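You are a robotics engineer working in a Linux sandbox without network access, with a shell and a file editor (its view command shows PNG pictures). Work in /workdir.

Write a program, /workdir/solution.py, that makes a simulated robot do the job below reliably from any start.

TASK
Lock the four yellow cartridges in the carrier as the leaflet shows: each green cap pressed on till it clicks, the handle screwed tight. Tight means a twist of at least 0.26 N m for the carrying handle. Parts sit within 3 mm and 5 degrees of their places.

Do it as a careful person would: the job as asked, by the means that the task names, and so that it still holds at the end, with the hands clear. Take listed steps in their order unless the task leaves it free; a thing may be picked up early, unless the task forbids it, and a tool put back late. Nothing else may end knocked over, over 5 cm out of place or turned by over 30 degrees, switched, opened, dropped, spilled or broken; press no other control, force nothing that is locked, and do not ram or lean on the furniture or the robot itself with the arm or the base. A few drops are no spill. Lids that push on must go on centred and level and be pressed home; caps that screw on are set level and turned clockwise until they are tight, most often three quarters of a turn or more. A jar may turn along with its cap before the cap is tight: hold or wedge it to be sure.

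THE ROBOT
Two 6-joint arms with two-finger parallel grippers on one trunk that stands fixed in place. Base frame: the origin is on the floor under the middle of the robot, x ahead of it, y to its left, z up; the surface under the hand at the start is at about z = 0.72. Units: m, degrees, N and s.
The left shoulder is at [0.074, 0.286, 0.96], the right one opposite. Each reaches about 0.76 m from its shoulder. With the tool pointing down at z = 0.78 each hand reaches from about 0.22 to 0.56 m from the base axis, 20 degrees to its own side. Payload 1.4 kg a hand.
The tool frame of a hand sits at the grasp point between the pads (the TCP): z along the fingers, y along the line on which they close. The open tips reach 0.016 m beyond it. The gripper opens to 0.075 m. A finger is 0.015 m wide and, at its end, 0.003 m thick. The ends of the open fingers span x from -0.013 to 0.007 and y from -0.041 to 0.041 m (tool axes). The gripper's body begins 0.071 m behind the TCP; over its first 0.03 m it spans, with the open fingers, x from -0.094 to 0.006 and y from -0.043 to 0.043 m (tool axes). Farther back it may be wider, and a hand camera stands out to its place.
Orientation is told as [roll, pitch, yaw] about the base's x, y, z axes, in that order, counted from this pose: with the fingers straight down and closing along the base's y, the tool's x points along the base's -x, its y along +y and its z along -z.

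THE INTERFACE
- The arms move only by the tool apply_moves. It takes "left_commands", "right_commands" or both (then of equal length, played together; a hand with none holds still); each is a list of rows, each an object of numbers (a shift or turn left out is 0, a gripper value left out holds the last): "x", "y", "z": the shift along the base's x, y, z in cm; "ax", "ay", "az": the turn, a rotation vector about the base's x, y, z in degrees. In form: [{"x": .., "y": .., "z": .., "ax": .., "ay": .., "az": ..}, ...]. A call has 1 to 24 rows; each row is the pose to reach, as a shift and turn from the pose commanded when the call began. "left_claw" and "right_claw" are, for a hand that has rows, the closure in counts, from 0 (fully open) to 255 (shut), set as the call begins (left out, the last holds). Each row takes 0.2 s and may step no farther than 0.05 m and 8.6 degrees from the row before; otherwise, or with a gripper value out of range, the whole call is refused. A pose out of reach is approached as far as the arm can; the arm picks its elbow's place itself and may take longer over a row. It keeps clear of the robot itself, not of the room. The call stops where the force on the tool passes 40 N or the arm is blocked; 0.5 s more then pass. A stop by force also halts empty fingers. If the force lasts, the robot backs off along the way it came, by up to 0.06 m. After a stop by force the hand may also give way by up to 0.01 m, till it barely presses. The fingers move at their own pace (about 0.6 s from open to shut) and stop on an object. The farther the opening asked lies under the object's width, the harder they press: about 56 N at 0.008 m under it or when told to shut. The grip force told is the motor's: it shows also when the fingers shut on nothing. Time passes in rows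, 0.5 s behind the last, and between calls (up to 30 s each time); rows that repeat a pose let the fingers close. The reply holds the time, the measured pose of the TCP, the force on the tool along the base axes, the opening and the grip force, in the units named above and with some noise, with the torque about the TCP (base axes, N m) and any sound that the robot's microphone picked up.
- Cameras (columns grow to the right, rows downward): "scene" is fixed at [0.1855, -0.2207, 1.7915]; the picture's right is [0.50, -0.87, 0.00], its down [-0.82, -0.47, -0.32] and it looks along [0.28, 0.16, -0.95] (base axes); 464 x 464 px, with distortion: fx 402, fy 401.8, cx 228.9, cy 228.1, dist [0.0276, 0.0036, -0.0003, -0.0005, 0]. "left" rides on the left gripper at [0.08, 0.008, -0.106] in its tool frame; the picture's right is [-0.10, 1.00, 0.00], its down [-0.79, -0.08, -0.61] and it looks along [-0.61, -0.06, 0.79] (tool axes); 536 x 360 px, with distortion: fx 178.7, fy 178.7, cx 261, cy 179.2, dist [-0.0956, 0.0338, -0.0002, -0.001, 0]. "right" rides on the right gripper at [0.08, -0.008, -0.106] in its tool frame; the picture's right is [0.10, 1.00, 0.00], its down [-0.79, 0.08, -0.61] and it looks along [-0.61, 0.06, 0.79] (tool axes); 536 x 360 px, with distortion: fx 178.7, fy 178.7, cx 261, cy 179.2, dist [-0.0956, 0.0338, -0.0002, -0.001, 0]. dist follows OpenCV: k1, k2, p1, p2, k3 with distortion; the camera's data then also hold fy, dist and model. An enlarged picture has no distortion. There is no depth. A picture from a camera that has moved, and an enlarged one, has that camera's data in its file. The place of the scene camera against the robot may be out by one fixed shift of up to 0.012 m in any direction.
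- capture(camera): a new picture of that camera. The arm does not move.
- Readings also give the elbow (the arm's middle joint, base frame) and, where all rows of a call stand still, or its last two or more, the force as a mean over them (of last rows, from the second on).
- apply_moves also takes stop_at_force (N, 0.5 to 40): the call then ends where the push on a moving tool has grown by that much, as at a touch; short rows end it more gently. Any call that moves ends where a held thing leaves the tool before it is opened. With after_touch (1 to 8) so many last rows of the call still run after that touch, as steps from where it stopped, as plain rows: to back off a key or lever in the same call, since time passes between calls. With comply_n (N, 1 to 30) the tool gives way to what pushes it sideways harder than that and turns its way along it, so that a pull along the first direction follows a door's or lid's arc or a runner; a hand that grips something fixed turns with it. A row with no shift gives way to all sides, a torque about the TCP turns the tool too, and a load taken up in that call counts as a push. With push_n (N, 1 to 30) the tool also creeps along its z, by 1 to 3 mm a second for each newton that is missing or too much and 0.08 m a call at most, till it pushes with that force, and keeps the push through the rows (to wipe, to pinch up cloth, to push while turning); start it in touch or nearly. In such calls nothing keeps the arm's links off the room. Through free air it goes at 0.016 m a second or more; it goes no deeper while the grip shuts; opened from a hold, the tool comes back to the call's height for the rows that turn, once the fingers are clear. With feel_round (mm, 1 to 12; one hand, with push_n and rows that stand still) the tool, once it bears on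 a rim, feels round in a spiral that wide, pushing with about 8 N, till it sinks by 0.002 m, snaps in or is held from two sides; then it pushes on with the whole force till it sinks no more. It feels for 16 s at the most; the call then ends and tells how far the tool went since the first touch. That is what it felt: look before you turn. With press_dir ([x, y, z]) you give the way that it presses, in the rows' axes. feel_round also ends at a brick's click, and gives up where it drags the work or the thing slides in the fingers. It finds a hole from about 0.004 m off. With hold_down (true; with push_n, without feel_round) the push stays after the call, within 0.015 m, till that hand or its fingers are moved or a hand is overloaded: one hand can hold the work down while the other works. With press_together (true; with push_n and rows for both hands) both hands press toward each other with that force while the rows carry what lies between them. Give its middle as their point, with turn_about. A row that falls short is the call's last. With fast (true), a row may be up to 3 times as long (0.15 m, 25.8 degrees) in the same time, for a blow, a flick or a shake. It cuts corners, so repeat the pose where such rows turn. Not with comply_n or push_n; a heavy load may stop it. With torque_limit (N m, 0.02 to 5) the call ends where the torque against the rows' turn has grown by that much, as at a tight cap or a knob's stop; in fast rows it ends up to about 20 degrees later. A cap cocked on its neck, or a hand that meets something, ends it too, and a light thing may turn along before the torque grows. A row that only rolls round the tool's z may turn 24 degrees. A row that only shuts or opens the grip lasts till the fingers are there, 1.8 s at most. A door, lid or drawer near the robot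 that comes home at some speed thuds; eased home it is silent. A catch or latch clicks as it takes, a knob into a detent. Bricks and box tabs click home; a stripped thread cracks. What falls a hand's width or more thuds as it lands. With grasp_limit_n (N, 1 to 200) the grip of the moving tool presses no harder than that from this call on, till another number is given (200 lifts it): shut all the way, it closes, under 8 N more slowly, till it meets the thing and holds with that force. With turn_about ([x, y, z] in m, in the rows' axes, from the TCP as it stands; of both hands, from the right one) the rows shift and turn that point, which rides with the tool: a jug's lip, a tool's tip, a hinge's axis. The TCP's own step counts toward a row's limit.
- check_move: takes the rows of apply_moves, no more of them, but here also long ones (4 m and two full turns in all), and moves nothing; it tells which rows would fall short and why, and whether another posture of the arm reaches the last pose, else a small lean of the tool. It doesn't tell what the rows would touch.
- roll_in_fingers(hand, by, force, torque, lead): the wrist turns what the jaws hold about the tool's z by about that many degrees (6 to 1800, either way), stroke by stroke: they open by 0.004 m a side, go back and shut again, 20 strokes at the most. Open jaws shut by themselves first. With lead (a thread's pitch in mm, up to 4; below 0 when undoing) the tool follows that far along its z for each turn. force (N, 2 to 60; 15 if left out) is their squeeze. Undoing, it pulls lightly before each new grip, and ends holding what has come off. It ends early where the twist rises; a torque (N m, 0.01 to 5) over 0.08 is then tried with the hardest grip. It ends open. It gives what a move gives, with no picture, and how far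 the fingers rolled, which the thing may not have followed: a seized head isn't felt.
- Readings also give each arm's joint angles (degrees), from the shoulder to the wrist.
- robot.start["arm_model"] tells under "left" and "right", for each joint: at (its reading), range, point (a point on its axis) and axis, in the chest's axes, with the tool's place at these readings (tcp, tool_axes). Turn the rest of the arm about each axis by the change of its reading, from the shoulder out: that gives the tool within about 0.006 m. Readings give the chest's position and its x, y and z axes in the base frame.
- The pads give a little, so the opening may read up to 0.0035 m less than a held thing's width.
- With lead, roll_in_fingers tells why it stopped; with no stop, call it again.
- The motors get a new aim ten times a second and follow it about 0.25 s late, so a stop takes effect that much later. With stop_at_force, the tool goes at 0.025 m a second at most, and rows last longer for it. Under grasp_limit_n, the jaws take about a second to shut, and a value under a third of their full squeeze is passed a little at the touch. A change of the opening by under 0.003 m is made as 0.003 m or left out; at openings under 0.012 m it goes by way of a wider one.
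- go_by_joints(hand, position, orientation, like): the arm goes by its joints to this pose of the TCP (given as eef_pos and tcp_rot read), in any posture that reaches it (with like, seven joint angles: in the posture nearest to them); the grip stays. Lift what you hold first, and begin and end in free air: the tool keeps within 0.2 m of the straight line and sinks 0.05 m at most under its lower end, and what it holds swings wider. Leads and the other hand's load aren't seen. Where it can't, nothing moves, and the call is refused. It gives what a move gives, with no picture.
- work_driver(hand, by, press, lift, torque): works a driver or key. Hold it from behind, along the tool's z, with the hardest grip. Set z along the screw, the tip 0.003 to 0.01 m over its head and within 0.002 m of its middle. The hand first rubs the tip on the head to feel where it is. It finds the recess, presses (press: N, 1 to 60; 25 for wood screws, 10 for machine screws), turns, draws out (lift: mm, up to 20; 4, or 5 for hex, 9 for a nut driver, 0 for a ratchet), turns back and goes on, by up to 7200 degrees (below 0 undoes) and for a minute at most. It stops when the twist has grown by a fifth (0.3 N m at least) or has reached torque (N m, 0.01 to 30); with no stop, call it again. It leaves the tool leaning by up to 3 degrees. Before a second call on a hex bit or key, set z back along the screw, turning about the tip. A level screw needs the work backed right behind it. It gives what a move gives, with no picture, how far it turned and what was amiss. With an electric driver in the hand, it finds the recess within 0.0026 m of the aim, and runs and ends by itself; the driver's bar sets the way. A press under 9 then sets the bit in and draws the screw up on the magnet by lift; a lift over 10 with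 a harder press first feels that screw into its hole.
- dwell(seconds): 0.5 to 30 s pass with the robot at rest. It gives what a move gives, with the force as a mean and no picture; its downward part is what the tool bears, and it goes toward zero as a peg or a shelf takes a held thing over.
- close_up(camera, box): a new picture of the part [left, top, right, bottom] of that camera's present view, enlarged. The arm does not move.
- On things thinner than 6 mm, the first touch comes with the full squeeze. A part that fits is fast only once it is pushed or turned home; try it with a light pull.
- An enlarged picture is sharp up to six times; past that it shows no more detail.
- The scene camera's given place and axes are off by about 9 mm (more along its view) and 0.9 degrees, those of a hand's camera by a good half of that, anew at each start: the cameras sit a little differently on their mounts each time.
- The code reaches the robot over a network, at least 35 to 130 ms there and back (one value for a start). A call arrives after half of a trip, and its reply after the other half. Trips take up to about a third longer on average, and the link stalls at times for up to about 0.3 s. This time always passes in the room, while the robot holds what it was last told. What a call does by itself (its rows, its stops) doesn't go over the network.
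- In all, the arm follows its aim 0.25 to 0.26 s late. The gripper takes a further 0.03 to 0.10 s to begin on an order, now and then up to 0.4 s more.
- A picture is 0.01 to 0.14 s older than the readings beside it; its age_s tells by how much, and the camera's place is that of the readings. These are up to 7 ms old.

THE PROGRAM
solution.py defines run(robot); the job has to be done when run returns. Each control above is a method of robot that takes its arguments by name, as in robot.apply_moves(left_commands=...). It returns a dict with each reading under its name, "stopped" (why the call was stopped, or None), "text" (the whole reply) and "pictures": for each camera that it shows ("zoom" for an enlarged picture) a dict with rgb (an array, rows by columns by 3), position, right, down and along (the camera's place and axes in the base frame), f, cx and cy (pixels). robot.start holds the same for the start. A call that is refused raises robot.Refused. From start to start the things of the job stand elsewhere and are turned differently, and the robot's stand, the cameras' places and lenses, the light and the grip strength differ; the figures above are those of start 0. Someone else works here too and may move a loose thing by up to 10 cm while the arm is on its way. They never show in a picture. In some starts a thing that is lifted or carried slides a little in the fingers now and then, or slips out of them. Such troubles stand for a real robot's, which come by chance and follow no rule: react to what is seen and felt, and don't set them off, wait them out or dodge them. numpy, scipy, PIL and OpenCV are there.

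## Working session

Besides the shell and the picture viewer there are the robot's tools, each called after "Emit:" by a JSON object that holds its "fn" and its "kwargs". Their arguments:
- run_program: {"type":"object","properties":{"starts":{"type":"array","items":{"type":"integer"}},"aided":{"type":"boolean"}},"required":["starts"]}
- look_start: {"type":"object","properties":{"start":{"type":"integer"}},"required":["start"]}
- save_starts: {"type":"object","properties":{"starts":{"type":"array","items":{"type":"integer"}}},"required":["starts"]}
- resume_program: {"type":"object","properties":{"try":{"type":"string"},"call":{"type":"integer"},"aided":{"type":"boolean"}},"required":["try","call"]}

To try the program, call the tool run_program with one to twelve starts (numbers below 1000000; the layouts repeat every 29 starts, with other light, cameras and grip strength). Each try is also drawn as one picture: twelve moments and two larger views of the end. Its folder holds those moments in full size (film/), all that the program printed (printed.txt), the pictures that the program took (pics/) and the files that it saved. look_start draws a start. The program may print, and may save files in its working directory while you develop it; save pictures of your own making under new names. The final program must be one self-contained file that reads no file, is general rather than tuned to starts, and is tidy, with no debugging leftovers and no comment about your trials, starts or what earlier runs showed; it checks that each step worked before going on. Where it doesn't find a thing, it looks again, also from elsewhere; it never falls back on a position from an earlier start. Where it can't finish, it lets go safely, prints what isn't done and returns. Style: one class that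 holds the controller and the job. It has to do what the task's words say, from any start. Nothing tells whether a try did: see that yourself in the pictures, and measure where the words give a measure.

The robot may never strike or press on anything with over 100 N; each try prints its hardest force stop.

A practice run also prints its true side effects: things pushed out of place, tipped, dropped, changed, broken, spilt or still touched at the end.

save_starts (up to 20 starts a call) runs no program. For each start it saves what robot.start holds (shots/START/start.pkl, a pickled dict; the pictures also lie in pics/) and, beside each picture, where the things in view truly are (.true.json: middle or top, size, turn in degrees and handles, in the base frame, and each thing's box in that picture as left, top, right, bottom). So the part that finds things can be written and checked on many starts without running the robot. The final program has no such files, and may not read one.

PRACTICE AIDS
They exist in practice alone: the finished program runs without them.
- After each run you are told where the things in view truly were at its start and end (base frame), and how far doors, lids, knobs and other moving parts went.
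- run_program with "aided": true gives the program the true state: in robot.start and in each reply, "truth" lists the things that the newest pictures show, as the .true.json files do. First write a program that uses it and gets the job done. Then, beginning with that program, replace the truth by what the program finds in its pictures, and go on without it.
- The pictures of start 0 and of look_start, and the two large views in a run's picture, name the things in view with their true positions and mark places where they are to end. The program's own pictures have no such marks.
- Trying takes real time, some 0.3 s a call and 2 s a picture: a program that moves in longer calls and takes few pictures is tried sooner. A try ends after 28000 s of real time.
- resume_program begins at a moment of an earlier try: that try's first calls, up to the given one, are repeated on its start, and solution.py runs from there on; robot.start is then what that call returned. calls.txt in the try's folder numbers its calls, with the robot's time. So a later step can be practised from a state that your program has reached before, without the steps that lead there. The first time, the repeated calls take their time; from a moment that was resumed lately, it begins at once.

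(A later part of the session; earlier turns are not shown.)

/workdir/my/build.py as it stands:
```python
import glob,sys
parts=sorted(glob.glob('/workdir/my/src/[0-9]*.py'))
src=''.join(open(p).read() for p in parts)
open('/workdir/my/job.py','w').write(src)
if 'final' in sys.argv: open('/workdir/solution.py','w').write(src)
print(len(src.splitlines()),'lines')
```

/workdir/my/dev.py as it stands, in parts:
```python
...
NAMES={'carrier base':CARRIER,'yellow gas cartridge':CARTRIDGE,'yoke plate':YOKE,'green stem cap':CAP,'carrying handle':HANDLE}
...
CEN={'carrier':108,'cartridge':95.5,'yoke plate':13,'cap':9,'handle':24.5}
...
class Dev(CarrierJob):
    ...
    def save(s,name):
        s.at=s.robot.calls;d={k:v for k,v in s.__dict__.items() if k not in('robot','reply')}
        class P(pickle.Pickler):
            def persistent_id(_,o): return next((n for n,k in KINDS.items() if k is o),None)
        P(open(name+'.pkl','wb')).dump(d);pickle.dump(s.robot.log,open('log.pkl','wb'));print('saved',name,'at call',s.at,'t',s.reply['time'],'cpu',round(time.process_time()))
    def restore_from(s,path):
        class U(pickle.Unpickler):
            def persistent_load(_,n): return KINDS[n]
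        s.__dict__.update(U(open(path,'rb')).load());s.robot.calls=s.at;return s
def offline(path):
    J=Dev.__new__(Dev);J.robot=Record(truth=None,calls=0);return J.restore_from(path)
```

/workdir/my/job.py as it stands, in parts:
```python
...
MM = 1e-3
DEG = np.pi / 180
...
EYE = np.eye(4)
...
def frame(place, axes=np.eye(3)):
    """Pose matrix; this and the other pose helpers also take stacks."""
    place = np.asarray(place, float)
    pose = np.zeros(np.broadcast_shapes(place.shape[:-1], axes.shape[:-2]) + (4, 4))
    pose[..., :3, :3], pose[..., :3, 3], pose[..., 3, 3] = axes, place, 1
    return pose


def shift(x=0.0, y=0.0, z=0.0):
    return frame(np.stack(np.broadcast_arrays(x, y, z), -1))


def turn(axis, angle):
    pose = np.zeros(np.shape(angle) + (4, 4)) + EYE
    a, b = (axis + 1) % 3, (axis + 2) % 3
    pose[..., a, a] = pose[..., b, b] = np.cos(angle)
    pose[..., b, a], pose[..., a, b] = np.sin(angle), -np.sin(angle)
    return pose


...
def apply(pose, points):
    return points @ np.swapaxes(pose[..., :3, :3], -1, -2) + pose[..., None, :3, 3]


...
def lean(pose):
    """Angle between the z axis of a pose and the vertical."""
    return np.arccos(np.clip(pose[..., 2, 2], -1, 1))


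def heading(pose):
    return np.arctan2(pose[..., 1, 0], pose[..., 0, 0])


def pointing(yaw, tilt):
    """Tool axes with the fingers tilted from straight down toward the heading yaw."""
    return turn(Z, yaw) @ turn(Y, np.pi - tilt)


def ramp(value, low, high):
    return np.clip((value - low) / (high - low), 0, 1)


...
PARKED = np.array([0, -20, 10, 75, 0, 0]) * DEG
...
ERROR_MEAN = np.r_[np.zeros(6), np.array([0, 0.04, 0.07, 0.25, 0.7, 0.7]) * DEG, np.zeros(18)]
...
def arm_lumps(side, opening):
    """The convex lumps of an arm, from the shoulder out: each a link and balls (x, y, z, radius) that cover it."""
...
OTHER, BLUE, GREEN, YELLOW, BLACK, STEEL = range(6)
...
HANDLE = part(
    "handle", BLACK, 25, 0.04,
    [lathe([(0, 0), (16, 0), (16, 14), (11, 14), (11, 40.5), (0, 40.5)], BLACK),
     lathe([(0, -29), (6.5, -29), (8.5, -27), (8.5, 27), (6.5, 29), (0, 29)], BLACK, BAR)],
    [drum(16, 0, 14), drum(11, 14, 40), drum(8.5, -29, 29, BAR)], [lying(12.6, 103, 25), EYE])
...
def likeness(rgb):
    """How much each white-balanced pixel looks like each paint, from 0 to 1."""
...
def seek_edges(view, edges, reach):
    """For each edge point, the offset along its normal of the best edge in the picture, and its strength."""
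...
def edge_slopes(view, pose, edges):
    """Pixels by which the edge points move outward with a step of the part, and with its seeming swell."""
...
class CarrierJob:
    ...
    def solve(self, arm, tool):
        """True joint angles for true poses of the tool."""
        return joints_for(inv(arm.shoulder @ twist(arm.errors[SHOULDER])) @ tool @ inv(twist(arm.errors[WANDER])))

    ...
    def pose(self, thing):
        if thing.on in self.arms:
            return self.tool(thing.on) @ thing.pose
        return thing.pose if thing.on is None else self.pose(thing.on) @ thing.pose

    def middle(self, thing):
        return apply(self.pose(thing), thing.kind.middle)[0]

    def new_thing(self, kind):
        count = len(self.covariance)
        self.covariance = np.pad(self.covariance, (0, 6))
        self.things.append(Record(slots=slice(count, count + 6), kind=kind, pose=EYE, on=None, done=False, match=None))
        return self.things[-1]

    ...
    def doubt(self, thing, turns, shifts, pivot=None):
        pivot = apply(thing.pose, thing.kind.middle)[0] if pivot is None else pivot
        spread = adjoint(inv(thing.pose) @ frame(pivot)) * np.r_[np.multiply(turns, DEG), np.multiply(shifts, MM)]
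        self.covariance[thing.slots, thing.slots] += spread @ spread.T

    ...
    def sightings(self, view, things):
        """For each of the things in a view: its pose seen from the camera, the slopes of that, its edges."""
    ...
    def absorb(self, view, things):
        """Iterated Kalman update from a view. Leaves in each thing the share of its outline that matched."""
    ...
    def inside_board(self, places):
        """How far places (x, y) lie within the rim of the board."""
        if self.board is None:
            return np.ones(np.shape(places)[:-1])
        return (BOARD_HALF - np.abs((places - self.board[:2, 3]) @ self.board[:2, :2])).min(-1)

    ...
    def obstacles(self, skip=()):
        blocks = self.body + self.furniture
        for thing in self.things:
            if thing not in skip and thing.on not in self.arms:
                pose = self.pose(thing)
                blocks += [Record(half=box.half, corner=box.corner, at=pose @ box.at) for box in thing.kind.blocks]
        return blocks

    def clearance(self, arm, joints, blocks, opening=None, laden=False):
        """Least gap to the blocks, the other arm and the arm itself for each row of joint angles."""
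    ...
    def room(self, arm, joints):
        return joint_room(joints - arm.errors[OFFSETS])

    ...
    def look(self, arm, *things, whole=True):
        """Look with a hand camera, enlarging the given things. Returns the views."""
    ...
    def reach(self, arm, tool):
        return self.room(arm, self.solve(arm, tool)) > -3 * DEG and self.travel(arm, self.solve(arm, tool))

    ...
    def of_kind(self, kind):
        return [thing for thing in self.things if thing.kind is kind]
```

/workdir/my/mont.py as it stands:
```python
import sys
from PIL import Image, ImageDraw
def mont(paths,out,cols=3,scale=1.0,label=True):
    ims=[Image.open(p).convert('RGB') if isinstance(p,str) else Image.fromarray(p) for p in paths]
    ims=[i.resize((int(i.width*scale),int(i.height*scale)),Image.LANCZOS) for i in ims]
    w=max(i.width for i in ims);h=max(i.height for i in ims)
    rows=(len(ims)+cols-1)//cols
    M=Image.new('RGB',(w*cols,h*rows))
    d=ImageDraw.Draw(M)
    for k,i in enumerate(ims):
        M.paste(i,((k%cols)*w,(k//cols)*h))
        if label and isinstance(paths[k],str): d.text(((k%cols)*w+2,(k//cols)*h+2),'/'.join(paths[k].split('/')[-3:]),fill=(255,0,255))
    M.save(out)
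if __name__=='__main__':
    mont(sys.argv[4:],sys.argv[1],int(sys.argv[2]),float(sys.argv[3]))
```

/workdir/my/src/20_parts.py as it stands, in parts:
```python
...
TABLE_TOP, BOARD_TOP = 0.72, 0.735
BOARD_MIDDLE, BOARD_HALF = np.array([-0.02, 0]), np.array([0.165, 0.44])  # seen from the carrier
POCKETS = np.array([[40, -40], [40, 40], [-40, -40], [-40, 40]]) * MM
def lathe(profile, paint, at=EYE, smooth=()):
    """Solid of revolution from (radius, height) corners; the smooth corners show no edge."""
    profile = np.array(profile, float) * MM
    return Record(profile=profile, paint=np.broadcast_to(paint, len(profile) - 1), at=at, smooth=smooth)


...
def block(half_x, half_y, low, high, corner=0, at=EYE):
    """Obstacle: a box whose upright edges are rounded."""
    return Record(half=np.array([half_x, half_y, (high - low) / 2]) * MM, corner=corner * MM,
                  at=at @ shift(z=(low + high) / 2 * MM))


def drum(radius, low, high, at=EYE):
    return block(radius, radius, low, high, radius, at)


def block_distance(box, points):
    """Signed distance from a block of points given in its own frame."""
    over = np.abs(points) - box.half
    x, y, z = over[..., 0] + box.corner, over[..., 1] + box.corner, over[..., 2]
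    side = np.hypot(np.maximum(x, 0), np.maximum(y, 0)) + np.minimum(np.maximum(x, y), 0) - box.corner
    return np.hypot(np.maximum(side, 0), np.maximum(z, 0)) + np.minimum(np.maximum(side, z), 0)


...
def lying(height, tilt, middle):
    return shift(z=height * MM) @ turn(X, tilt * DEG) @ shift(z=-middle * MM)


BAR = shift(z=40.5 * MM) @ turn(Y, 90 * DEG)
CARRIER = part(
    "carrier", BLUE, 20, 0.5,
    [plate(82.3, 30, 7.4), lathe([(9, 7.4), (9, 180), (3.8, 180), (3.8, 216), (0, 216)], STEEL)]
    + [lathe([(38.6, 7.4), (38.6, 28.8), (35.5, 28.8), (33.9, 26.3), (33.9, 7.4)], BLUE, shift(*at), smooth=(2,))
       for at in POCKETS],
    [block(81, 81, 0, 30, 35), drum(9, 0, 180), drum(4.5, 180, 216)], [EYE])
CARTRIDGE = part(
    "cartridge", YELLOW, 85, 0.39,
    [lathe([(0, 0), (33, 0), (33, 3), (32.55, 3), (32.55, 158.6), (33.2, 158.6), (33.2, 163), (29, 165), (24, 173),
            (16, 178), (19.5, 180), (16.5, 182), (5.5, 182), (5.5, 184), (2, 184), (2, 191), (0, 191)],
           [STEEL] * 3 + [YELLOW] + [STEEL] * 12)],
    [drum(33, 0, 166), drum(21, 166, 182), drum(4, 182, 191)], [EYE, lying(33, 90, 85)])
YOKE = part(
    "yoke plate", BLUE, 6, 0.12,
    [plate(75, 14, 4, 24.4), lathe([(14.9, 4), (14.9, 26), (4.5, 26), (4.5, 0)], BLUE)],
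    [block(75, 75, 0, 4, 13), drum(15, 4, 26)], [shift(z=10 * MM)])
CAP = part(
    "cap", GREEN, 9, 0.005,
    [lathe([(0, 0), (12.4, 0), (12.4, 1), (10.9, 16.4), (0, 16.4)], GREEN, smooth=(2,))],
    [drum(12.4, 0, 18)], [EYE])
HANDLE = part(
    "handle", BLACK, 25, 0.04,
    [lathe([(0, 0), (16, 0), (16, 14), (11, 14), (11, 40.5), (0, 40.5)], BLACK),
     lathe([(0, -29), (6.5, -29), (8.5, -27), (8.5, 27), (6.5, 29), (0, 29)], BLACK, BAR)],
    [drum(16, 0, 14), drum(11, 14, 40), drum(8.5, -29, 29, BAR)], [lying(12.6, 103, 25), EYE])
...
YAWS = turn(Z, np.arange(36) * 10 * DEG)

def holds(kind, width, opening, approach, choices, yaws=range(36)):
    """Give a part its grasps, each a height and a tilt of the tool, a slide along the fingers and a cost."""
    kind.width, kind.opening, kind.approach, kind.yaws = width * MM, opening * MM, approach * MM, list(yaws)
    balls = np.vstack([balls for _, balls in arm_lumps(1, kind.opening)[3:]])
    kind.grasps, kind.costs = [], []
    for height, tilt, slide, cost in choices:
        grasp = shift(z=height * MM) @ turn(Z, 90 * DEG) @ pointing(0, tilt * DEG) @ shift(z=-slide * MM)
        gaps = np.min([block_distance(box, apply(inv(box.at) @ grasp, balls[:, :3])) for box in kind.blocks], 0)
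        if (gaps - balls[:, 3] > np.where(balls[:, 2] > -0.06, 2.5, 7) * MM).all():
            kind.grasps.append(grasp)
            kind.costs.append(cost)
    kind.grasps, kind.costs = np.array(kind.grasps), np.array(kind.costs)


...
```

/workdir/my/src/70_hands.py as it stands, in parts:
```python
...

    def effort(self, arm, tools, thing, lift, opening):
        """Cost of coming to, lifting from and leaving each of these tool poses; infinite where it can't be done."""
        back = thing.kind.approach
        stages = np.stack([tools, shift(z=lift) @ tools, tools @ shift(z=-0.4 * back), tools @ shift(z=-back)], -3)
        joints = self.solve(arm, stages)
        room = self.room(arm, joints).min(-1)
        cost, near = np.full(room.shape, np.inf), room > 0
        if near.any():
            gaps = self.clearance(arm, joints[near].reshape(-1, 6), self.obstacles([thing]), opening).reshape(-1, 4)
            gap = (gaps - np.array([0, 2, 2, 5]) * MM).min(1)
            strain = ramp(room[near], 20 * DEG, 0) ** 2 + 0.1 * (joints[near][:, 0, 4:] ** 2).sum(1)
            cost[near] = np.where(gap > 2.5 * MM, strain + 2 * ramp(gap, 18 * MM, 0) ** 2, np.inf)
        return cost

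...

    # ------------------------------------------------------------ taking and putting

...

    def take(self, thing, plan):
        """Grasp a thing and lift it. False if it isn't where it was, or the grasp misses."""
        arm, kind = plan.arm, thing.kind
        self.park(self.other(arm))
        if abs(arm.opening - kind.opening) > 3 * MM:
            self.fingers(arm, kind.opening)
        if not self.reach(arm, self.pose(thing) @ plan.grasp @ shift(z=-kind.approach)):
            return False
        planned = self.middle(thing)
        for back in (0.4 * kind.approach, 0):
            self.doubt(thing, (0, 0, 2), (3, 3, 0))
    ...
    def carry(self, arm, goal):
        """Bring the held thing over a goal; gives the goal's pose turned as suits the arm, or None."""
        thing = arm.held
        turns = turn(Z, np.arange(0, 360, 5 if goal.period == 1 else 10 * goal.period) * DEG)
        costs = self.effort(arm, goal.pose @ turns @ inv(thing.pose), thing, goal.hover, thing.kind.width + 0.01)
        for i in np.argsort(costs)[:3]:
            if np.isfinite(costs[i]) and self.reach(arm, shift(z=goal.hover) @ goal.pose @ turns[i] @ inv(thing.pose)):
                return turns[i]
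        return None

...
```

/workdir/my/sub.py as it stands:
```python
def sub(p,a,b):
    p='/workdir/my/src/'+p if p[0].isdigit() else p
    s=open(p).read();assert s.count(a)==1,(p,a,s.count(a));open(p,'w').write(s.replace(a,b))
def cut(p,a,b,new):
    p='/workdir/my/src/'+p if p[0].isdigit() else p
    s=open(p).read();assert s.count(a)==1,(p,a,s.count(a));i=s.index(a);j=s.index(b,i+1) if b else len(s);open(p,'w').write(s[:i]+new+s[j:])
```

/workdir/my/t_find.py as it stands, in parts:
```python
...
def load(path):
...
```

```bash
cd /workdir/runs/017_start7 && ls film; python3 -c "
import cv2,numpy as np,glob
ims=[cv2.imread(f'o{n:03d}.jpg') for n in (313,323,331,344)]
ims=[cv2.resize(i,(536,360)) for i in ims]
f=sorted(glob.glob('film/*'))
ims+=[cv2.resize(cv2.imread(p)[:,100:540],(536,360)) for p in f[-4:]]
cv2.imwrite('/workdir/my/a.png',np.vstack([np.hstack(ims[i:i+2]) for i in range(0,8,2)]))
"; tail -50 calls.txt | head -12; tail -3 ../016_start7/calls.txt
```

```text
00_213s.png
01_237s.png
02_252s.png
03_282s.png
04_297s.png
05_330s.png
06_349s.png
07_389s.png
08_411s.png
09_459s.png
10_484s.png
11_517s.png
295 470.0 s apply_moves
296 471.0 s apply_moves
297 472.6 s apply_moves
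298 472.7 s capture
299 473.1 s close_up
300 478.6 s apply_moves
301 478.7 s capture
302 479.0 s close_up
303 480.6 s apply_moves
304 481.4 s apply_moves
305 481.6 s capture
306 481.9 s close_up
297 472.7 s apply_moves
298 472.8 s capture
299 473.2 s close_up
```

View /workdir/my/a.png

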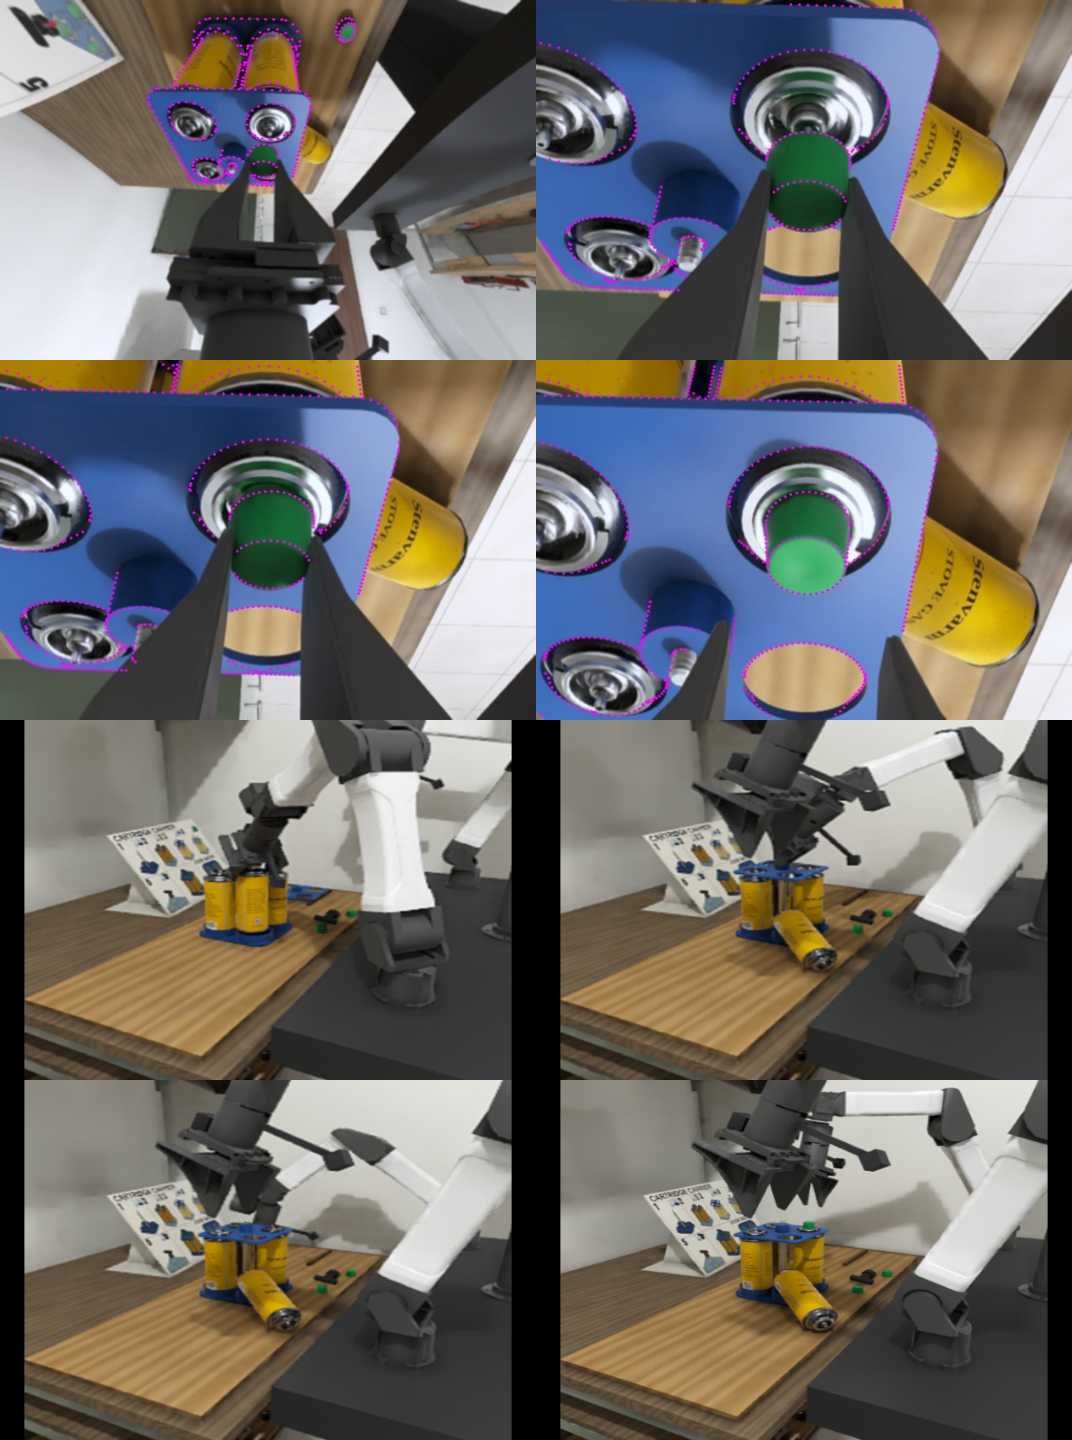

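```bash
cd /workdir
cat > solution.py <<'E'
import sys; sys.path.insert(0,'/workdir/my')
from dev import *
def run(robot):
    J=Dev(robot);J.restore_from('/workdir/runs/016_start7/yoke.pkl');J.loud=True
    t=J.of_kind(HANDLE)[0];a=J.arms[1];m=J.middle(t);V=[]
    print(J.pose(t),m)
    for yaw,tilt,roll in [(20,10,0),(20,-15,0),(60,10,40),(-30,10,-40),(20,0,90),(20,0,-90)]:
        G=frame(m)@pointing(yaw*DEG,tilt*DEG)@turn(Z,roll*DEG)@shift(-0.02,0,-0.05)
        if J.clearance(a,J.solve(a,G[None]),J.obstacles())[0]>0.008 and J.reach(a,G):
            J.doubt(t,(2,2,2),(1,1,1));V+=J.look(a,t)
    for v in V: v.like=None
    J.V=V;J.save('handle')
E
```

```text
(no output)
```

Emit:
{"fn": "resume_program", "kwargs": {"try": "016_start7", "call": 299, "aided": true}}

```text
start 7: the program ran to its end; ended at 497 s after 16 calls; force stops 0; side effects: none; picture: runs/018_start7/film.png
truly, at the start (base frame, m): yellow gas cartridge middle [0.514, 0.243, 0.83], turned 177.0 degrees; yellow gas cartridge middle [0.341, 0.273, 0.83], turned 8.0 degrees; yellow gas cartridge middle [0.469, 0.35, 0.83], turned -122.0 degrees; yellow gas cartridge middle [0.313, 0.054, 0.83], turned -16.0 degrees; yoke plate middle [0.485, -0.365, 0.76], turned -90.0 degrees; carrying handle middle [0.322, -0.185, 0.748], turned 170.0 degrees; green stem cap middle [0.309, -0.104, 0.744], turned 107.0 degrees; green stem cap middle [0.289, -0.25, 0.744], turned -54.0 degrees; green stem cap middle [0.509, -0.228, 0.744], turned 155.0 degrees; green stem cap middle [0.568, -0.182, 0.744], turned 51.0 degrees; carrier base middle [0.455, -0.03, 0.843], turned -90.0 degrees; cartridge board middle [0.435, -0.03, 0.733], turned -90.0 degrees
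truly, at the end (base frame, m): yellow gas cartridge middle [0.495, 0.01, 0.838], turned 50.0 degrees; yellow gas cartridge middle [0.342, 0.084, 0.783], turned 58.0 degrees; yellow gas cartridge middle [0.415, -0.071, 0.838], turned -113.0 degrees; yellow gas cartridge middle [0.495, -0.07, 0.838], turned -90.0 degrees; yoke plate middle [0.455, -0.03, 0.928], turned -90.0 degrees; carrying handle middle [0.322, -0.185, 0.748], turned 170.0 degrees; green stem cap middle [0.309, -0.104, 0.744], turned 107.0 degrees; green stem cap middle [0.289, -0.25, 0.744], turned -54.0 degrees; cartridge board middle [0.435, -0.03, 0.733], turned -90.0 degrees; carrier base middle [0.455, -0.03, 0.843], turned -90.0 degrees
[[-1.  -0.   0.2  0.3]
 [ 0.2  0.2  1.  -0.2]
 [-0.   1.  -0.2  0.8]
 [ 0.   0.   0.   1. ]] [ 0.3 -0.2  0.7]
  #302 look handle m0.62 err[ 0.2 -0.2 -0.9] true[-133.  -155.   -11.5] tilt 102.5/103 yaw 170.0 BAD cartridge 0.00 BAD cartridge 0.00 BAD yoke plate 0.33
  #305 look handle m0.57 err[ 0.3 -0.  -0.8] true[-133.  -155.   -11.5] tilt 102.7/103 yaw 170.0 BAD cartridge 0.00 BAD cartridge 0.00
  #308 look handle m0.61 err[ 0.4 -0.1 -1.2] true[-133.  -155.   -11.5] tilt 102.8/103 yaw 170.0 BAD cartridge 0.00
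  #311 look handle m0.85 err[ 0.2 -0.4 -1.7] true[-133.  -155.   -11.5] tilt 101.9/103 yaw 170.0 BAD cartridge 0.44
  #315 look handle m0.61 err[-0.4  0.4 -1.7] true[-133.  -155.   -11.5] tilt 102.8/103 yaw 170.0 BAD cartridge 0.07
saved handle at call 315 t 496.3 cpu 3
```

```bash
cd /workdir/my && cat > t_h.py <<'E'
from dev import *
J=offline('/workdir/runs/018_start7/handle.pkl');t=J.of_kind(HANDLE)[0]
ims=[]
for v in J.V[1::2]:
    v.like=likeness(v.image)
    if len(sys.argv)>1:
        J.doubt(t,(2,2,2),(1,1,1));J.absorb(v,[t]);print(t.match,lean(J.pose(t))/DEG,J.middle(t)*1000)
    im=(np.clip(v.image/255*2.2,0,1)**0.6*255).astype(np.uint8)
    im=cv2.resize(im,None,fx=1.5,fy=1.5,interpolation=cv2.INTER_CUBIC)
    for s in J.sightings(v,[t]):
        for u in s.edges.pixels: cv2.circle(im,tuple(np.round((u*1.5+0.25)*16).astype(int)),14,(255,0,255),-1,cv2.LINE_AA,4)
        c=(s.edges.pixels.mean(0)*1.5).astype(int)
    im=np.pad(im,((220,220),(220,220),(0,0)))[c[1]:c[1]+440,c[0]:c[0]+440]
    ims.append(im)
mont(ims,'a.png',3)
E
python3 t_h.py
```

```text
(no output)
```

View /workdir/my/a.png

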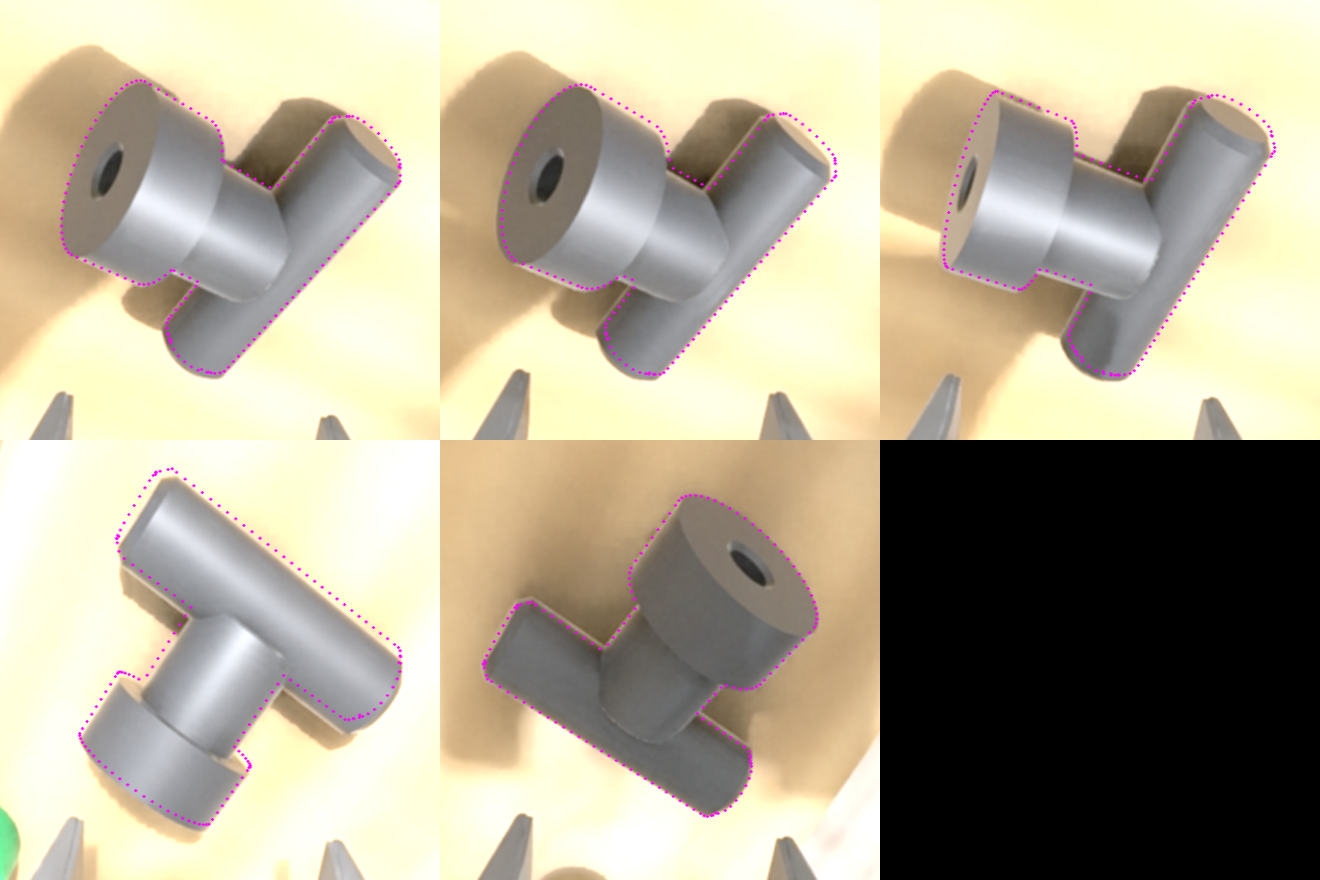

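```bash
cd /workdir/my && cat > t_h2.py <<'E'
from dev import *
J=offline('/workdir/runs/018_start7/handle.pkl');t=J.of_kind(HANDLE)[0]
V=J.V[1::2]
for v in V: v.like=likeness(v.image)
def setp(p):
    rc,hc,rs,hs,rb,zb,L=p;B=shift(z=zb*MM)@turn(Y,90*DEG)
    HANDLE.solids=[lathe([(0,0),(rc,0),(rc,hc),(rs,hc),(rs,hs),(0,hs)],BLACK),lathe([(0,-L),(rb-1.5,-L),(rb,1.5-L),(rb,L-1.5),(rb-1.5,L),(0,L)],BLACK,B)]
p=np.array([16,14,10,36,8.5,40.5,29.]);setp(p)
for it in range(3):
    rows=[];ms=[];A=[];b=[]
    for k,v in enumerate(V):
        J.doubt(t,(3,3,3),(2,2,2));J.absorb(v,[t]);ms.append(t.match)
        s=J.sightings(v,[t])[0];o,w=seek_edges(v,s.edges,5)
        P=s.edges.points*1000;S=s.edge_slopes[:,3:6]/1000
        bar=(P[:,2]>p[3]+0.01)|(np.hypot(P[:,0],P[:,1])>p[2]+0.01)&(P[:,2]>20)
        rad=np.c_[P[:,:2],0*o]/(np.hypot(P[:,0],P[:,1])[:,None]+1e-9);rb=np.c_[0*o,P[:,1],P[:,2]-p[5]];rb/=norm(rb,axis=1,keepdims=True)
        col=~bar&(np.hypot(P[:,0],P[:,1])>p[0]-.1);stem=~bar&~col
        D=np.c_[col*(rad*S).sum(1),col*P[:,2]/p[1]*S[:,2],stem*(rad*S).sum(1),0*o,bar*(rb*S).sum(1),bar*S[:,2],bar*(abs(P[:,0])>p[6]-2)*np.sign(P[:,0])*S[:,0]]
        Q=np.zeros((len(o),6*len(V)));Q[:,6*k:6*k+6]=s.edge_slopes[:,:6]*[DEG,DEG,DEG,MM,MM,MM]
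        w=w/(1+(o/2)**2);A.append(np.c_[D,Q]*w[:,None]);b.append(o*w)
        if it==2: print('strong',(w>0.2).mean().round(2),'n',len(o),'rms',np.sqrt((w*o*o).sum()/w.sum()).round(2))
    A=np.vstack(A);b=np.concatenate(b);x=np.linalg.solve(A.T@A+np.diag([1]*7+[1,1,1,3,3,3]*len(V))*3,A.T@b)
    p=p+x[:7];setp(p);print(np.round(p,2).tolist(),np.round(ms,2).tolist())
E
python3 t_h2.py; grep -h -A8 '"carrying handle"' ../shots/0/pics/*scene.true.json | head -30 | tr -d '\n ' 
```

```text
[16.03, 14.26, 10.55, 36.0, 8.75, 40.62, 28.97] [0.61, 0.59, 0.65, 0.79, 0.64]
[16.05, 14.34, 10.69, 36.0, 8.77, 40.65, 28.96] [0.61, 0.67, 0.64, 0.84, 0.62]
strong 0.66 n 157 rms 0.69
strong 0.64 n 149 rms 0.79
strong 0.64 n 156 rms 0.93
strong 0.85 n 168 rms 0.65
strong 0.62 n 154 rms 0.61
[16.03, 14.43, 10.83, 36.0, 8.78, 40.67, 28.96] [0.61, 0.64, 0.65, 0.83, 0.59]
{"time_s":0.0,"things":[{"name":"yellowgascartridge","centre":[0.726,0.217,0.754],"size":[0.066,0.066,0.191],"yaw":90.0,"tilt":90,"foot_top_z":[0.708,0.799],"box":[167,90,217,148]},{"name":"yellowgascartridge","centre":[0.54,0.343,0.83],"size":[0.066,0.066,0.191],"yaw":-17.0,"tilt":0,"foot_top_z":[0.735,0.926],"box":[95,103,137,158]},{"name":"yellowgascartridge","centre":[0.323,0.152,0.83],"size":[0.066,0.066,0.191],"yaw":93.0,"tilt":0,"foot_top_z":[0.735,0.926],"box":[127,240,150,253]},{"name":"yellowgascartridge","centre":[0.392,0.368,0.83],"size":[0.066,0.066,0.191],"yaw":-105.0,"tilt":0,"foot_top_z":[0.735,0.926],"box":[51,144,96,194]},{"name":"yokeplate","centre":[0.485,-0.365,0.76],"size":[0.15,0.15,0.026],"yaw":-90.0,"tilt":0,"foot_top_z":[0.747,0.773],"box":[300,247,375,324]},{"name":"carryinghandle","centre":[0.538,-0.238,0.748],"size":[0.058,0.032,0.049],"yaw":-92.0,"tilt":103,"foot_top_z":[0.726,0.77],"box":[289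,232,313,256]},{"name":"greenstemcap","centre":[0.468,-0.229,0.744],"size":[0.025,0.025,0.018],"yaw":24.0,"tilt":0,"foot_top_z":[0.735,0.753],"box":[282,259,292,270]},{"name":"greenstemcap","centre":[0.593,-0.318,0.744],"size":[0.025,0.025,0.018],"yaw":-9.0,"tilt":0,"foot_top_z":[0.735,0.753],"box":[333,236,344,247]},{"name":"greenstemcap","centre":[0.441,-0.147,0.744],"size":[0.025,0.025,0.018],"yaw":76.0,"tilt":0,"foot_top_z":[0.735,0.753]},{"name":"greenstemcap","centre":[0.332,-0.22,0.744],"size":[0.025,0.025,0.018],"yaw":-143.0,"tilt":0,"foot_top_z":[0.735,0.753],"box":[259,302,264,313]},{"name":"carrierbase","centre":[0.455,-0.03,0.843],"size":[0.166,0.166,0.216],"yaw":-90.0,"tilt":0,"foot_top_z":[0.735,0.951],"box":[182,197,226,259]},{"name":"cartridgeboard","centre":[0.435,-0.03,0.733],"size":[0.88,0.33,0.027],"yaw":-90.0,"tilt":0,"foot_top_z":[0.72,0.747],"box":[58,128,392,383]}]}
```

```bash
cd /workdir/my && python3 - <<'E'
from sub import *
sub('20_parts.py','''    [lathe([(0, 0), (16, 0), (16, 14), (11, 14), (11, 40.5), (0, 40.5)], BLACK),
     lathe([(0, -29), (6.5, -29), (8.5, -27), (8.5, 27), (6.5, 29), (0, 29)], BLACK, BAR)],''','''    [lathe([(0, 0), (16, 0), (16, 14.3), (10.7, 14.3), (10.7, 36), (0, 36)], BLACK),
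     lathe([(0, -29), (7.2, -29), (8.7, -27.5), (8.7, 27.5), (7.2, 29), (0, 29)], BLACK, BAR)],''')
E
python3 build.py; cat > t_stroke.py <<'E'
from dev import *
J=offline('/workdir/runs/016_start7/yoke.pkl')
for a in J.arms: a.errors=ERROR_MEAN*0
hs=np.arange(-180,180,5)
for cx in (0.355,0.405,0.455,0.505):
  for cy in (-0.08,-0.03,0.02):
    out=[]
    for a in J.arms:
        best=[]
        for tilt in range(0,81,10):
            T=shift(cx,cy,0.735+0.2515)@pointing(hs*DEG,tilt*DEG)@shift(z=-0.008)
            ok=(J.room(a,J.solve(a,T))>3*DEG)&(J.room(a,J.solve(a,shift(z=0.01)@T))>0)
            best.append(f'{ok.sum()*5:3d}')
        out.append(a.name[0]+' '+' '.join(best))
    print(cx,f'{cy:5.2f}',*out)
E
python3 t_stroke.py
```

```text
1244 lines
0.355 -0.08 l   0   0  25 120 135 140 145 145 130 r   0 150 160 160 160 155 150 145 120
0.355 -0.03 l   0   0 115 140 145 150 150 145 130 r   0 100 150 150 150 150 150 150 120
0.355  0.02 l   0  75 140 150 155 150 150 145 125 r   0   0 120 140 150 150 150 150 130
0.405 -0.08 l   0   0   0  70 110 130 140 140 130 r   0  70 140 150 150 150 150 150 120
0.405 -0.03 l   0   0  50 120 135 145 145 145 130 r   0   0 120 140 150 150 150 145 130
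0.405  0.02 l   0   0 115 135 145 150 145 145 125 r   0   0  80 125 140 140 150 145 130
0.455 -0.08 l   0   0   0   0  80 110 125 135 135 r   0   0 105 135 145 145 145 145 130
0.455 -0.03 l   0   0   0  65 115 125 135 145 135 r   0   0  45 120 135 145 145 145 130
0.455  0.02 l   0   0   0 115 135 145 145 145 135 r   0   0   0  80 115 135 140 145 135
0.505 -0.08 l   0   0   0   0   0  85 105 125 135 r   0   0   0 100 125 140 145 145 130
0.505 -0.03 l   0   0   0   0  70 105 120 130 135 r   0   0   0  55 105 125 135 140 135
0.505  0.02 l   0   0   0  40 100 120 130 140 135 r   0   0   0   0  80 110 125 135 135
```

```bash
cd /workdir/my && python3 - <<'E'
from sub import *
cut('20_parts.py','def holds(',None,'''def grasp_at(height, tilt, slide):
    """Pose of a tool that closes along a part's x axis, at a height, with that spot a slide beyond the TCP."""
    return shift(z=height * MM) @ turn(Z, 90 * DEG) @ pointing(0, tilt * DEG) @ shift(z=-slide * MM)


def holds(kind, width, opening, approach, period, choices):
    """Give a part its grasps, each a height, a tilt, a slide and a cost. It looks alike every period of YAWS."""
    kind.width, kind.opening, kind.approach, kind.period = width * MM, opening * MM, approach * MM, period
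    kind.yaws = np.arange(len(YAWS)) % (period if kind is HANDLE else 1) == 0
    balls = np.vstack([balls for _, balls in arm_lumps(1, kind.opening)[3:]])
    kind.grasps, kind.costs = [], []
    for *place, cost in choices:
        grasp = grasp_at(*place)
        gaps = np.min([block_distance(box, apply(inv(box.at) @ grasp, balls[:, :3])) for box in kind.blocks], 0)
        if (gaps - balls[:, 3] > np.where(balls[:, 2] > -0.06, 2.5, 7) * MM).all():
            kind.grasps.append(grasp)
            kind.costs.append(cost)
    kind.grasps, kind.costs = np.array(kind.grasps), np.array(kind.costs)


holds(CARTRIDGE, 65, 75, 85, 1,
      [(height, tilt, 0, abs(height - 142) / 60 + min(abs(tilt - 25) / 70, 1) ** 2)
       for height in (148, 138, 120, 100, 85, 65) for tilt in range(-150, 151, 10) if height < 110 or -50 <= tilt <= 100])
holds(YOKE, 30, 55, 55, 9, [(17, tilt, slide, (tilt / 60) ** 2 + slide / 20) for slide in (5, 8) for tilt in range(-20, 51, 5)])
holds(CAP, 23, 45, 55, 1, [(height, tilt, slide, min(abs(tilt) / 40, 2) ** 2 + (height < 13))
                          for height, slide in ((13, 11), (9, 12)) for tilt in range(-175, 181, 5) if height < 13 or abs(tilt) < 75])
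holds(HANDLE, 58, 75, 60, 18, [(40.5, tilt, slide, (tilt / 90) ** 2 + slide / 10)
                              for slide in (7, 12, 14) for tilt in range(-150, 151, 10)])
''')
cut('70_hands.py','    def effort(self','    # ------------------------------------------------------------ taking and putting','''    def effort(self, arm, tools, thing, lift):
        """Cost of coming to, lifting from and leaving each of these tool poses; infinite where it can't be done."""
        back = thing.kind.approach
        stages = np.stack([tools, shift(z=lift) @ tools, tools @ shift(z=-0.4 * back), tools @ shift(z=-back)], -3)
        joints = self.solve(arm, stages)
        room = self.room(arm, joints).min(-1)
        cost, near = np.full(room.shape, np.inf), room > 0
        if near.any():
            gaps = self.clearance(arm, joints[near].reshape(-1, 6), self.obstacles([thing]), thing.kind.opening)
            gap = (gaps.reshape(-1, 4) - np.array([0, 2, 2, 5]) * MM).min(1)
            strain = ramp(room[near], 20 * DEG, 0) ** 2 + 0.1 * (joints[near][:, 0, 4:] ** 2).sum(1)
            cost[near] = np.where(gap > 2.5 * MM, strain + 2 * ramp(gap, 18 * MM, 0) ** 2, np.inf)
        return cost

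    def efforts(self, thing, place):
        """Table over arms, yaws and grasps of what it costs to hold a thing at a place."""
        kind = thing.kind
        tools = place.pose @ YAWS[:, None] @ kind.grasps
        usable = (kind.yaws | (place.period == 1))[:, None] & (tools[..., 2, 2] < 0.2)
        lever = norm((tools[usable][:, :3, 3] - apply(place.pose, kind.middle))[:, :2], axis=1)
        table = np.full((2,) + usable.shape, np.inf)
        for row, arm in zip(table, self.arms):
            row[usable] = self.effort(arm, tools[usable], thing, place.hover) + (kind.mass * lever / 0.008) ** 2
        return table

    def stops(self, thing):
        """Free places on the board where a thing can be put down to be grasped anew."""
        kind, blocks = thing.kind, self.body + self.obstacles([thing])[len(self.body) + 2:]
        spots = np.array(list(product(np.arange(0.26, 0.56, 0.02), np.arange(-0.4, 0.45, 0.02), [BOARD_TOP + 0.02])))
        gaps = np.min([block_distance(box, apply(inv(box.at), spots)) for box in blocks], 0)
        reach = norm(np.abs(spots[:, :2]) - [0.06, 0.3], axis=1)
        merit = np.minimum(gaps, 0.13) + np.minimum(self.inside_board(spots[:, :2]), 0.05) - 0.3 * np.abs(reach - 0.36)
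        stops = []
        for _ in range(5):
            spot = spots[merit.argmax()]
            merit[norm(spots - spot, axis=1) < 0.1] = -1
            for rest in kind.rests:
                for yaw in YAWS[:kind.period if lean(rest) % np.pi < DEG else None:3]:
                    pose = shift(*spot[:2], BOARD_TOP) @ yaw @ rest
                    skin = apply(pose, kind.skin)
                    if self.inside_board(spot[:2]) > np.ptp(skin[:, :2], axis=0).max() / 3 + 0.015 and all(
                            block_distance(box, apply(inv(box.at), skin)).min() > 0.015 for box in blocks):
                        stops.append(Record(pose=pose, hover=0.03, period=kind.period, seat=None))
        return stops

    def plan(self, thing, goals, stops=()):
        """The first leg of the cheapest way to bring a thing to one of the goals, perhaps by way of stops."""
        kind, places = thing.kind, [*goals, *stops]
        costs = np.where(kind.yaws[:, None], kind.costs, np.inf)
        tables = np.array([self.efforts(thing, place) for place in places])
        puts = np.array([np.min([np.roll(table, step, 1) for step in range(0, len(YAWS), place.period)], 0)
                         for table, place in zip(tables, places)])
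        left = np.r_[np.zeros(len(goals)), np.full(len(stops), np.inf)][:, None, None, None]
        for _ in range(3 if stops else 0):
            onward = tables[len(goals):] + costs + (puts + left).min(0)
            left[len(goals):] = 3 + onward.min((1, 2, 3), keepdims=True)
        total = self.efforts(thing, Record(pose=self.pose(thing), hover=0.03, period=kind.period)) + costs + puts + left
        place, arm, yaw, grasp = np.unravel_index(total.argmin(), total.shape)
        return Record(thing=thing, goal=places[place], arm=self.arms[arm], grasp=YAWS[yaw] @ kind.grasps[grasp],
                      cost=total.min())

''')
sub('70_hands.py',"self.effort(arm, goal.pose @ turns @ inv(thing.pose), thing, goal.hover, thing.kind.width + 0.01)","self.effort(arm, goal.pose @ turns @ inv(thing.pose), thing, goal.hover)")
sub('70_hands.py',"    def take(self, thing, plan):","    def take(self, plan):")
sub('70_hands.py',"arm, kind = plan.arm, thing.kind","arm, thing, kind = plan.arm, plan.thing, plan.thing.kind")
sub('20_parts.py',"[drum(12.4, 0, 18)], [EYE])","[drum(12.4, 0, 17)], [EYE, lying(16.8, 180, 0), lying(11.7, 95, 8)])")
E
python3 build.py; cat > t_plan.py <<'E'
from dev import *
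import json,glob
def scene(n,flip=False):
    J=offline('/workdir/runs/016_start7/yoke.pkl');J.things=[];J.covariance=J.covariance[:60,:60]
    for a in J.arms: a.errors=ERROR_MEAN.copy();a.joints=PARKED.copy();a.held=None;a.opening=0.075
    T={}
    for f in glob.glob(f'/workdir/shots/{n}/pics/*.true.json'):
        for o in json.load(open(f))['things']: T[(o['name'],tuple(o['centre']))]=o
    for o in T.values():
        k=NAMES.get(o['name'])
        if k is None: continue
        t=J.new_thing(k);tilt=o['tilt']*(-1 if flip and k is HANDLE else 1);yaw=o['yaw']
        if k is CARTRIDGE and tilt>45 and np.sin(yaw*DEG)<0: yaw+=180
        t.pose=frame(o['centre'])@turn(Z,(yaw if k not in(CARRIER,YOKE) else 0)*DEG)@turn(X,tilt*DEG)@shift(z=-CEN[k.name]*MM)
    J.carrier=J.of_kind(CARRIER)[0];J.board=J.carrier.pose@shift(*BOARD_MIDDLE)
    J.furniture=[block(1000,1000,-100,-15,at=J.board),block(*BOARD_HALF/MM,-15,0,at=J.board),block(600,50,0,2000,at=J.board@shift(y=-0.545)),block(100,270,-20,290,at=J.board@shift(0.185,-0.22)@turn(Y,20*DEG)@shift(0.1)),block(90,90,0,12,at=J.carrier.pose@shift(0.03,-0.335))]
    return J
def desc(p):
    g=inv(turn(Z,heading(p.grasp)))@p.grasp
    return f"{p.arm.name[0]}{p.cost:.1f}/{180-lean(p.grasp)/DEG:.0f}"+('' if p.goal.seat is not None else f"→stop({p.goal.pose[0,3]:.2f},{p.goal.pose[1,3]:.2f},{lean(p.goal.pose)/DEG:.0f})")
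def do(J,things,seats,hover,period):
    out=[]
    while things:
        goals=[Record(pose=J.carrier.pose@s,seat=s,hover=hover,period=period) for s in seats]
        ps=[J.plan(t,goals) for t in things];p=min(ps,key=lambda p:p.cost)
        if p.cost>7:
            ps+=[J.plan(t,goals,J.stops(t)) for t in things];p=min(ps,key=lambda p:p.cost)
        out.append(desc(p))
        if p.cost==np.inf or len(out)>9: out.append('FAIL');break
        p.thing.pose=p.goal.pose
        if p.goal.seat is not None: things=[t for t in things if t is not p.thing];seats=[s for s in seats if s is not p.goal.seat]
    return out
if __name__=='__main__':
  for n in map(int,sys.argv[1:]):
    t0=time.time();J=scene(n);out=[]
    for pair in (POCKETS[:2],POCKETS[2:]):
        for k in range(2):
            cans=[t for t in J.of_kind(CARTRIDGE) if not t.done];seats=[shift(*p,0.0074) for p in pair if all(norm((J.carrier.pose@shift(*p))[:2,3]-t.pose[:2,3])>0.01 for t in J.of_kind(CARTRIDGE))]
            for _ in range(4):
                if not cans: break
                goals=[Record(pose=J.carrier.pose@s,seat=s,hover=0.035,period=1) for s in seats]
                ps=[J.plan(t,goals) for t in cans];p=min(ps,key=lambda p:p.cost)
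                if p.cost>7: ps+=[J.plan(t,goals,J.stops(t)) for t in cans];p=min(ps,key=lambda p:p.cost)
                out.append(desc(p))
                if p.cost==np.inf: break
                p.thing.pose=p.goal.pose
                if p.goal.seat is not None: p.thing.done=True;break
    out+=['|']+do(J,J.of_kind(YOKE),[shift(z=0.18)],0.046,9)
    out+=['|']+do(J,J.of_kind(CAP),[shift(*p,0.189) for p in POCKETS],0.022,1)
    for h in J.of_kind(HANDLE):
        p0=h.pose
        out+=['|']+do(J,[h],[shift(z=0.214)],0.015,1)
        h.pose=frame(apply(p0,HANDLE.middle)[0])@turn(Z,np.pi)@frame(-apply(p0,HANDLE.middle)[0])@p0
        out+=['|']+do(J,[h],[shift(z=0.214)],0.015,1)
    print(n,*out,f'{time.time()-t0:.0f}s',flush=True)
E
ls ../shots; (python3 t_plan.py 0 1 2 3 4 5 6 7 8 9 > /tmp/p1.txt 2>&1 &  python3 t_plan.py 10 11 12 13 14 15 16 17 18 19 > /tmp/p2.txt 2>&1; wait); cat /tmp/p1.txt /tmp/p2.txt
```

```text
1275 lines
0
1
10
11
12
13
14
15
16
17
18
19
2
3
4
5
6
7
8
9
0 l0.5/50 r0.6/50 l0.1/30 l13.7/130→stop(0.38,0.37,90) l5.8/80 | r1.6/25 | r1.8/15 r1.9/20 r2.3/30 r3.0/40 | linf/150 FAIL | linf/150 FAIL 57s
1 l0.3/40 r0.6/50 l0.1/30 l11.6/130→stop(0.30,0.31,90) r6.2/60 | r1.6/25 | l1.8/15 r1.8/15 r2.4/20 l2.6/35 | r3.3/80 | linf/150 FAIL 59s
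2 r0.1/20 r0.6/50 l0.1/30 l1.7/40 | r1.5/20 | r1.6/15 r1.7/15 r1.9/20 r2.0/20 | l12.0/130→stop(0.31,0.26,103) l3.4/80 | l3.9/60 49s
3 l0.1/20 l0.3/40 l0.2/30 l11.8/90→stop(0.28,0.27,90) l6.1/70→stop(0.44,0.20,0) l1.2/10 | r1.6/25 | r1.8/15 l2.3/10 r2.6/30 l3.9/10 | linf/150 FAIL | linf/150 FAIL 87s
4 r0.5/50 l0.6/50 l11.8/130→stop(0.38,0.23,90) l2.6/70 linf/50 | r1.7/35 | r1.3/20 l1.8/20 r2.3/30 r2.7/35 | l4.8/70 | r4.3/50 65s
5 r0.7/60 l0.7/60 l0.1/40 r0.9/50 | r1.9/45 | l1.9/20 r2.0/25 r2.6/35 linf/70 FAIL | r3.4/90 | l3.9/60 47s
6 r0.1/20 r0.8/60 l0.1/30 l11.3/130→stop(0.30,0.31,90) r6.2/60 | r1.6/25 | r1.7/15 r1.8/20 r2.3/30 r3.3/40 | l3.8/60 | l13.1/150→stop(0.33,0.34,103) l3.4/80 63s
7 l0.6/50 r0.6/50 l0.1/30 r1.1/60 | r1.6/25 | r1.8/15 l1.8/20 r2.0/25 r2.5/30 | l11.6/80→stop(0.35,0.34,103) l3.5/60 | r3.6/70 46s
8 l0.1/20 l0.3/40 l0.3/20 l1.3/10 | r1.6/25 | l1.6/15 r1.8/15 r2.8/35 linf/70 FAIL | l4.2/60 | r3.8/90 81s
9 l0.1/20 l0.4/40 l0.1/30 r0.8/40 | r1.7/30 | r1.8/15 r1.9/20 l1.9/20 r2.7/35 | l11.0/110→stop(0.32,0.24,103) l3.5/90 | l3.6/60 19s
10 r0.1/20 r0.6/50 l0.1/30 l1.7/40 | r1.5/20 | r1.7/15 r1.8/15 r2.1/15 linf/70 FAIL | r3.5/80 | r13.1/140→stop(0.31,0.22,103) l3.4/70 74s
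11 r0.6/50 l0.5/50 l0.1/30 r1.1/60 | r1.6/25 | r1.8/15 r2.1/20 l2.9/35 l2.9/40 | r3.9/60 | r12.5/140→stop(0.39,0.16,103) l3.5/80 42s
12 r0.1/20 r0.5/40 r0.1/30 l0.8/40 | r1.6/25 | r1.7/15 l1.8/15 r1.9/20 r2.3/30 | r3.4/80 | linf/150 FAIL 49s
13 l0.1/20 l0.6/40 l0.1/30 r0.8/40 | r1.7/30 | r1.8/15 r2.0/20 l2.1/20 r2.3/30 | linf/150 FAIL | linf/150 FAIL 54s
14 r0.1/20 r0.5/40 l0.1/30 r1.7/30 | r1.5/15 | r1.8/10 r3.3/35 r3.6/20 linf/70 FAIL | linf/150 FAIL | linf/150 FAIL 92s
15 r0.7/60 l0.8/50 l0.1/30 l1.5/40 | r1.9/45 | r2.0/25 l2.1/20 r3.0/40 linf/70 FAIL | r3.4/90 | l4.4/80 47s
16 r0.5/50 l0.6/50 l0.1/30 l1.5/40 | r1.7/35 | l1.8/20 r1.8/20 l2.0/25 l2.7/35 | r4.0/60 | linf/150 FAIL 45s
17 r0.1/20 r0.5/40 l0.1/30 r1.1/60 | r1.6/25 | r1.7/15 r1.8/20 l2.0/25 r2.6/30 | r3.6/60 | r12.5/140→stop(0.38,0.17,103) l3.5/90 58s
18 l0.5/50 r0.6/50 l0.1/30 l1.5/40 | r1.6/25 | r1.8/15 l1.8/20 r2.0/25 r2.3/30 | r3.6/80 | r12.7/140→stop(0.39,0.16,103) l3.5/80 44s
19 l0.5/50 r1.2/60 l0.1/30 linf/50 | r1.6/25 | r1.3/20 l1.8/20 r2.0/25 r2.4/30 | linf/150 FAIL | r3.3/80 48s
```

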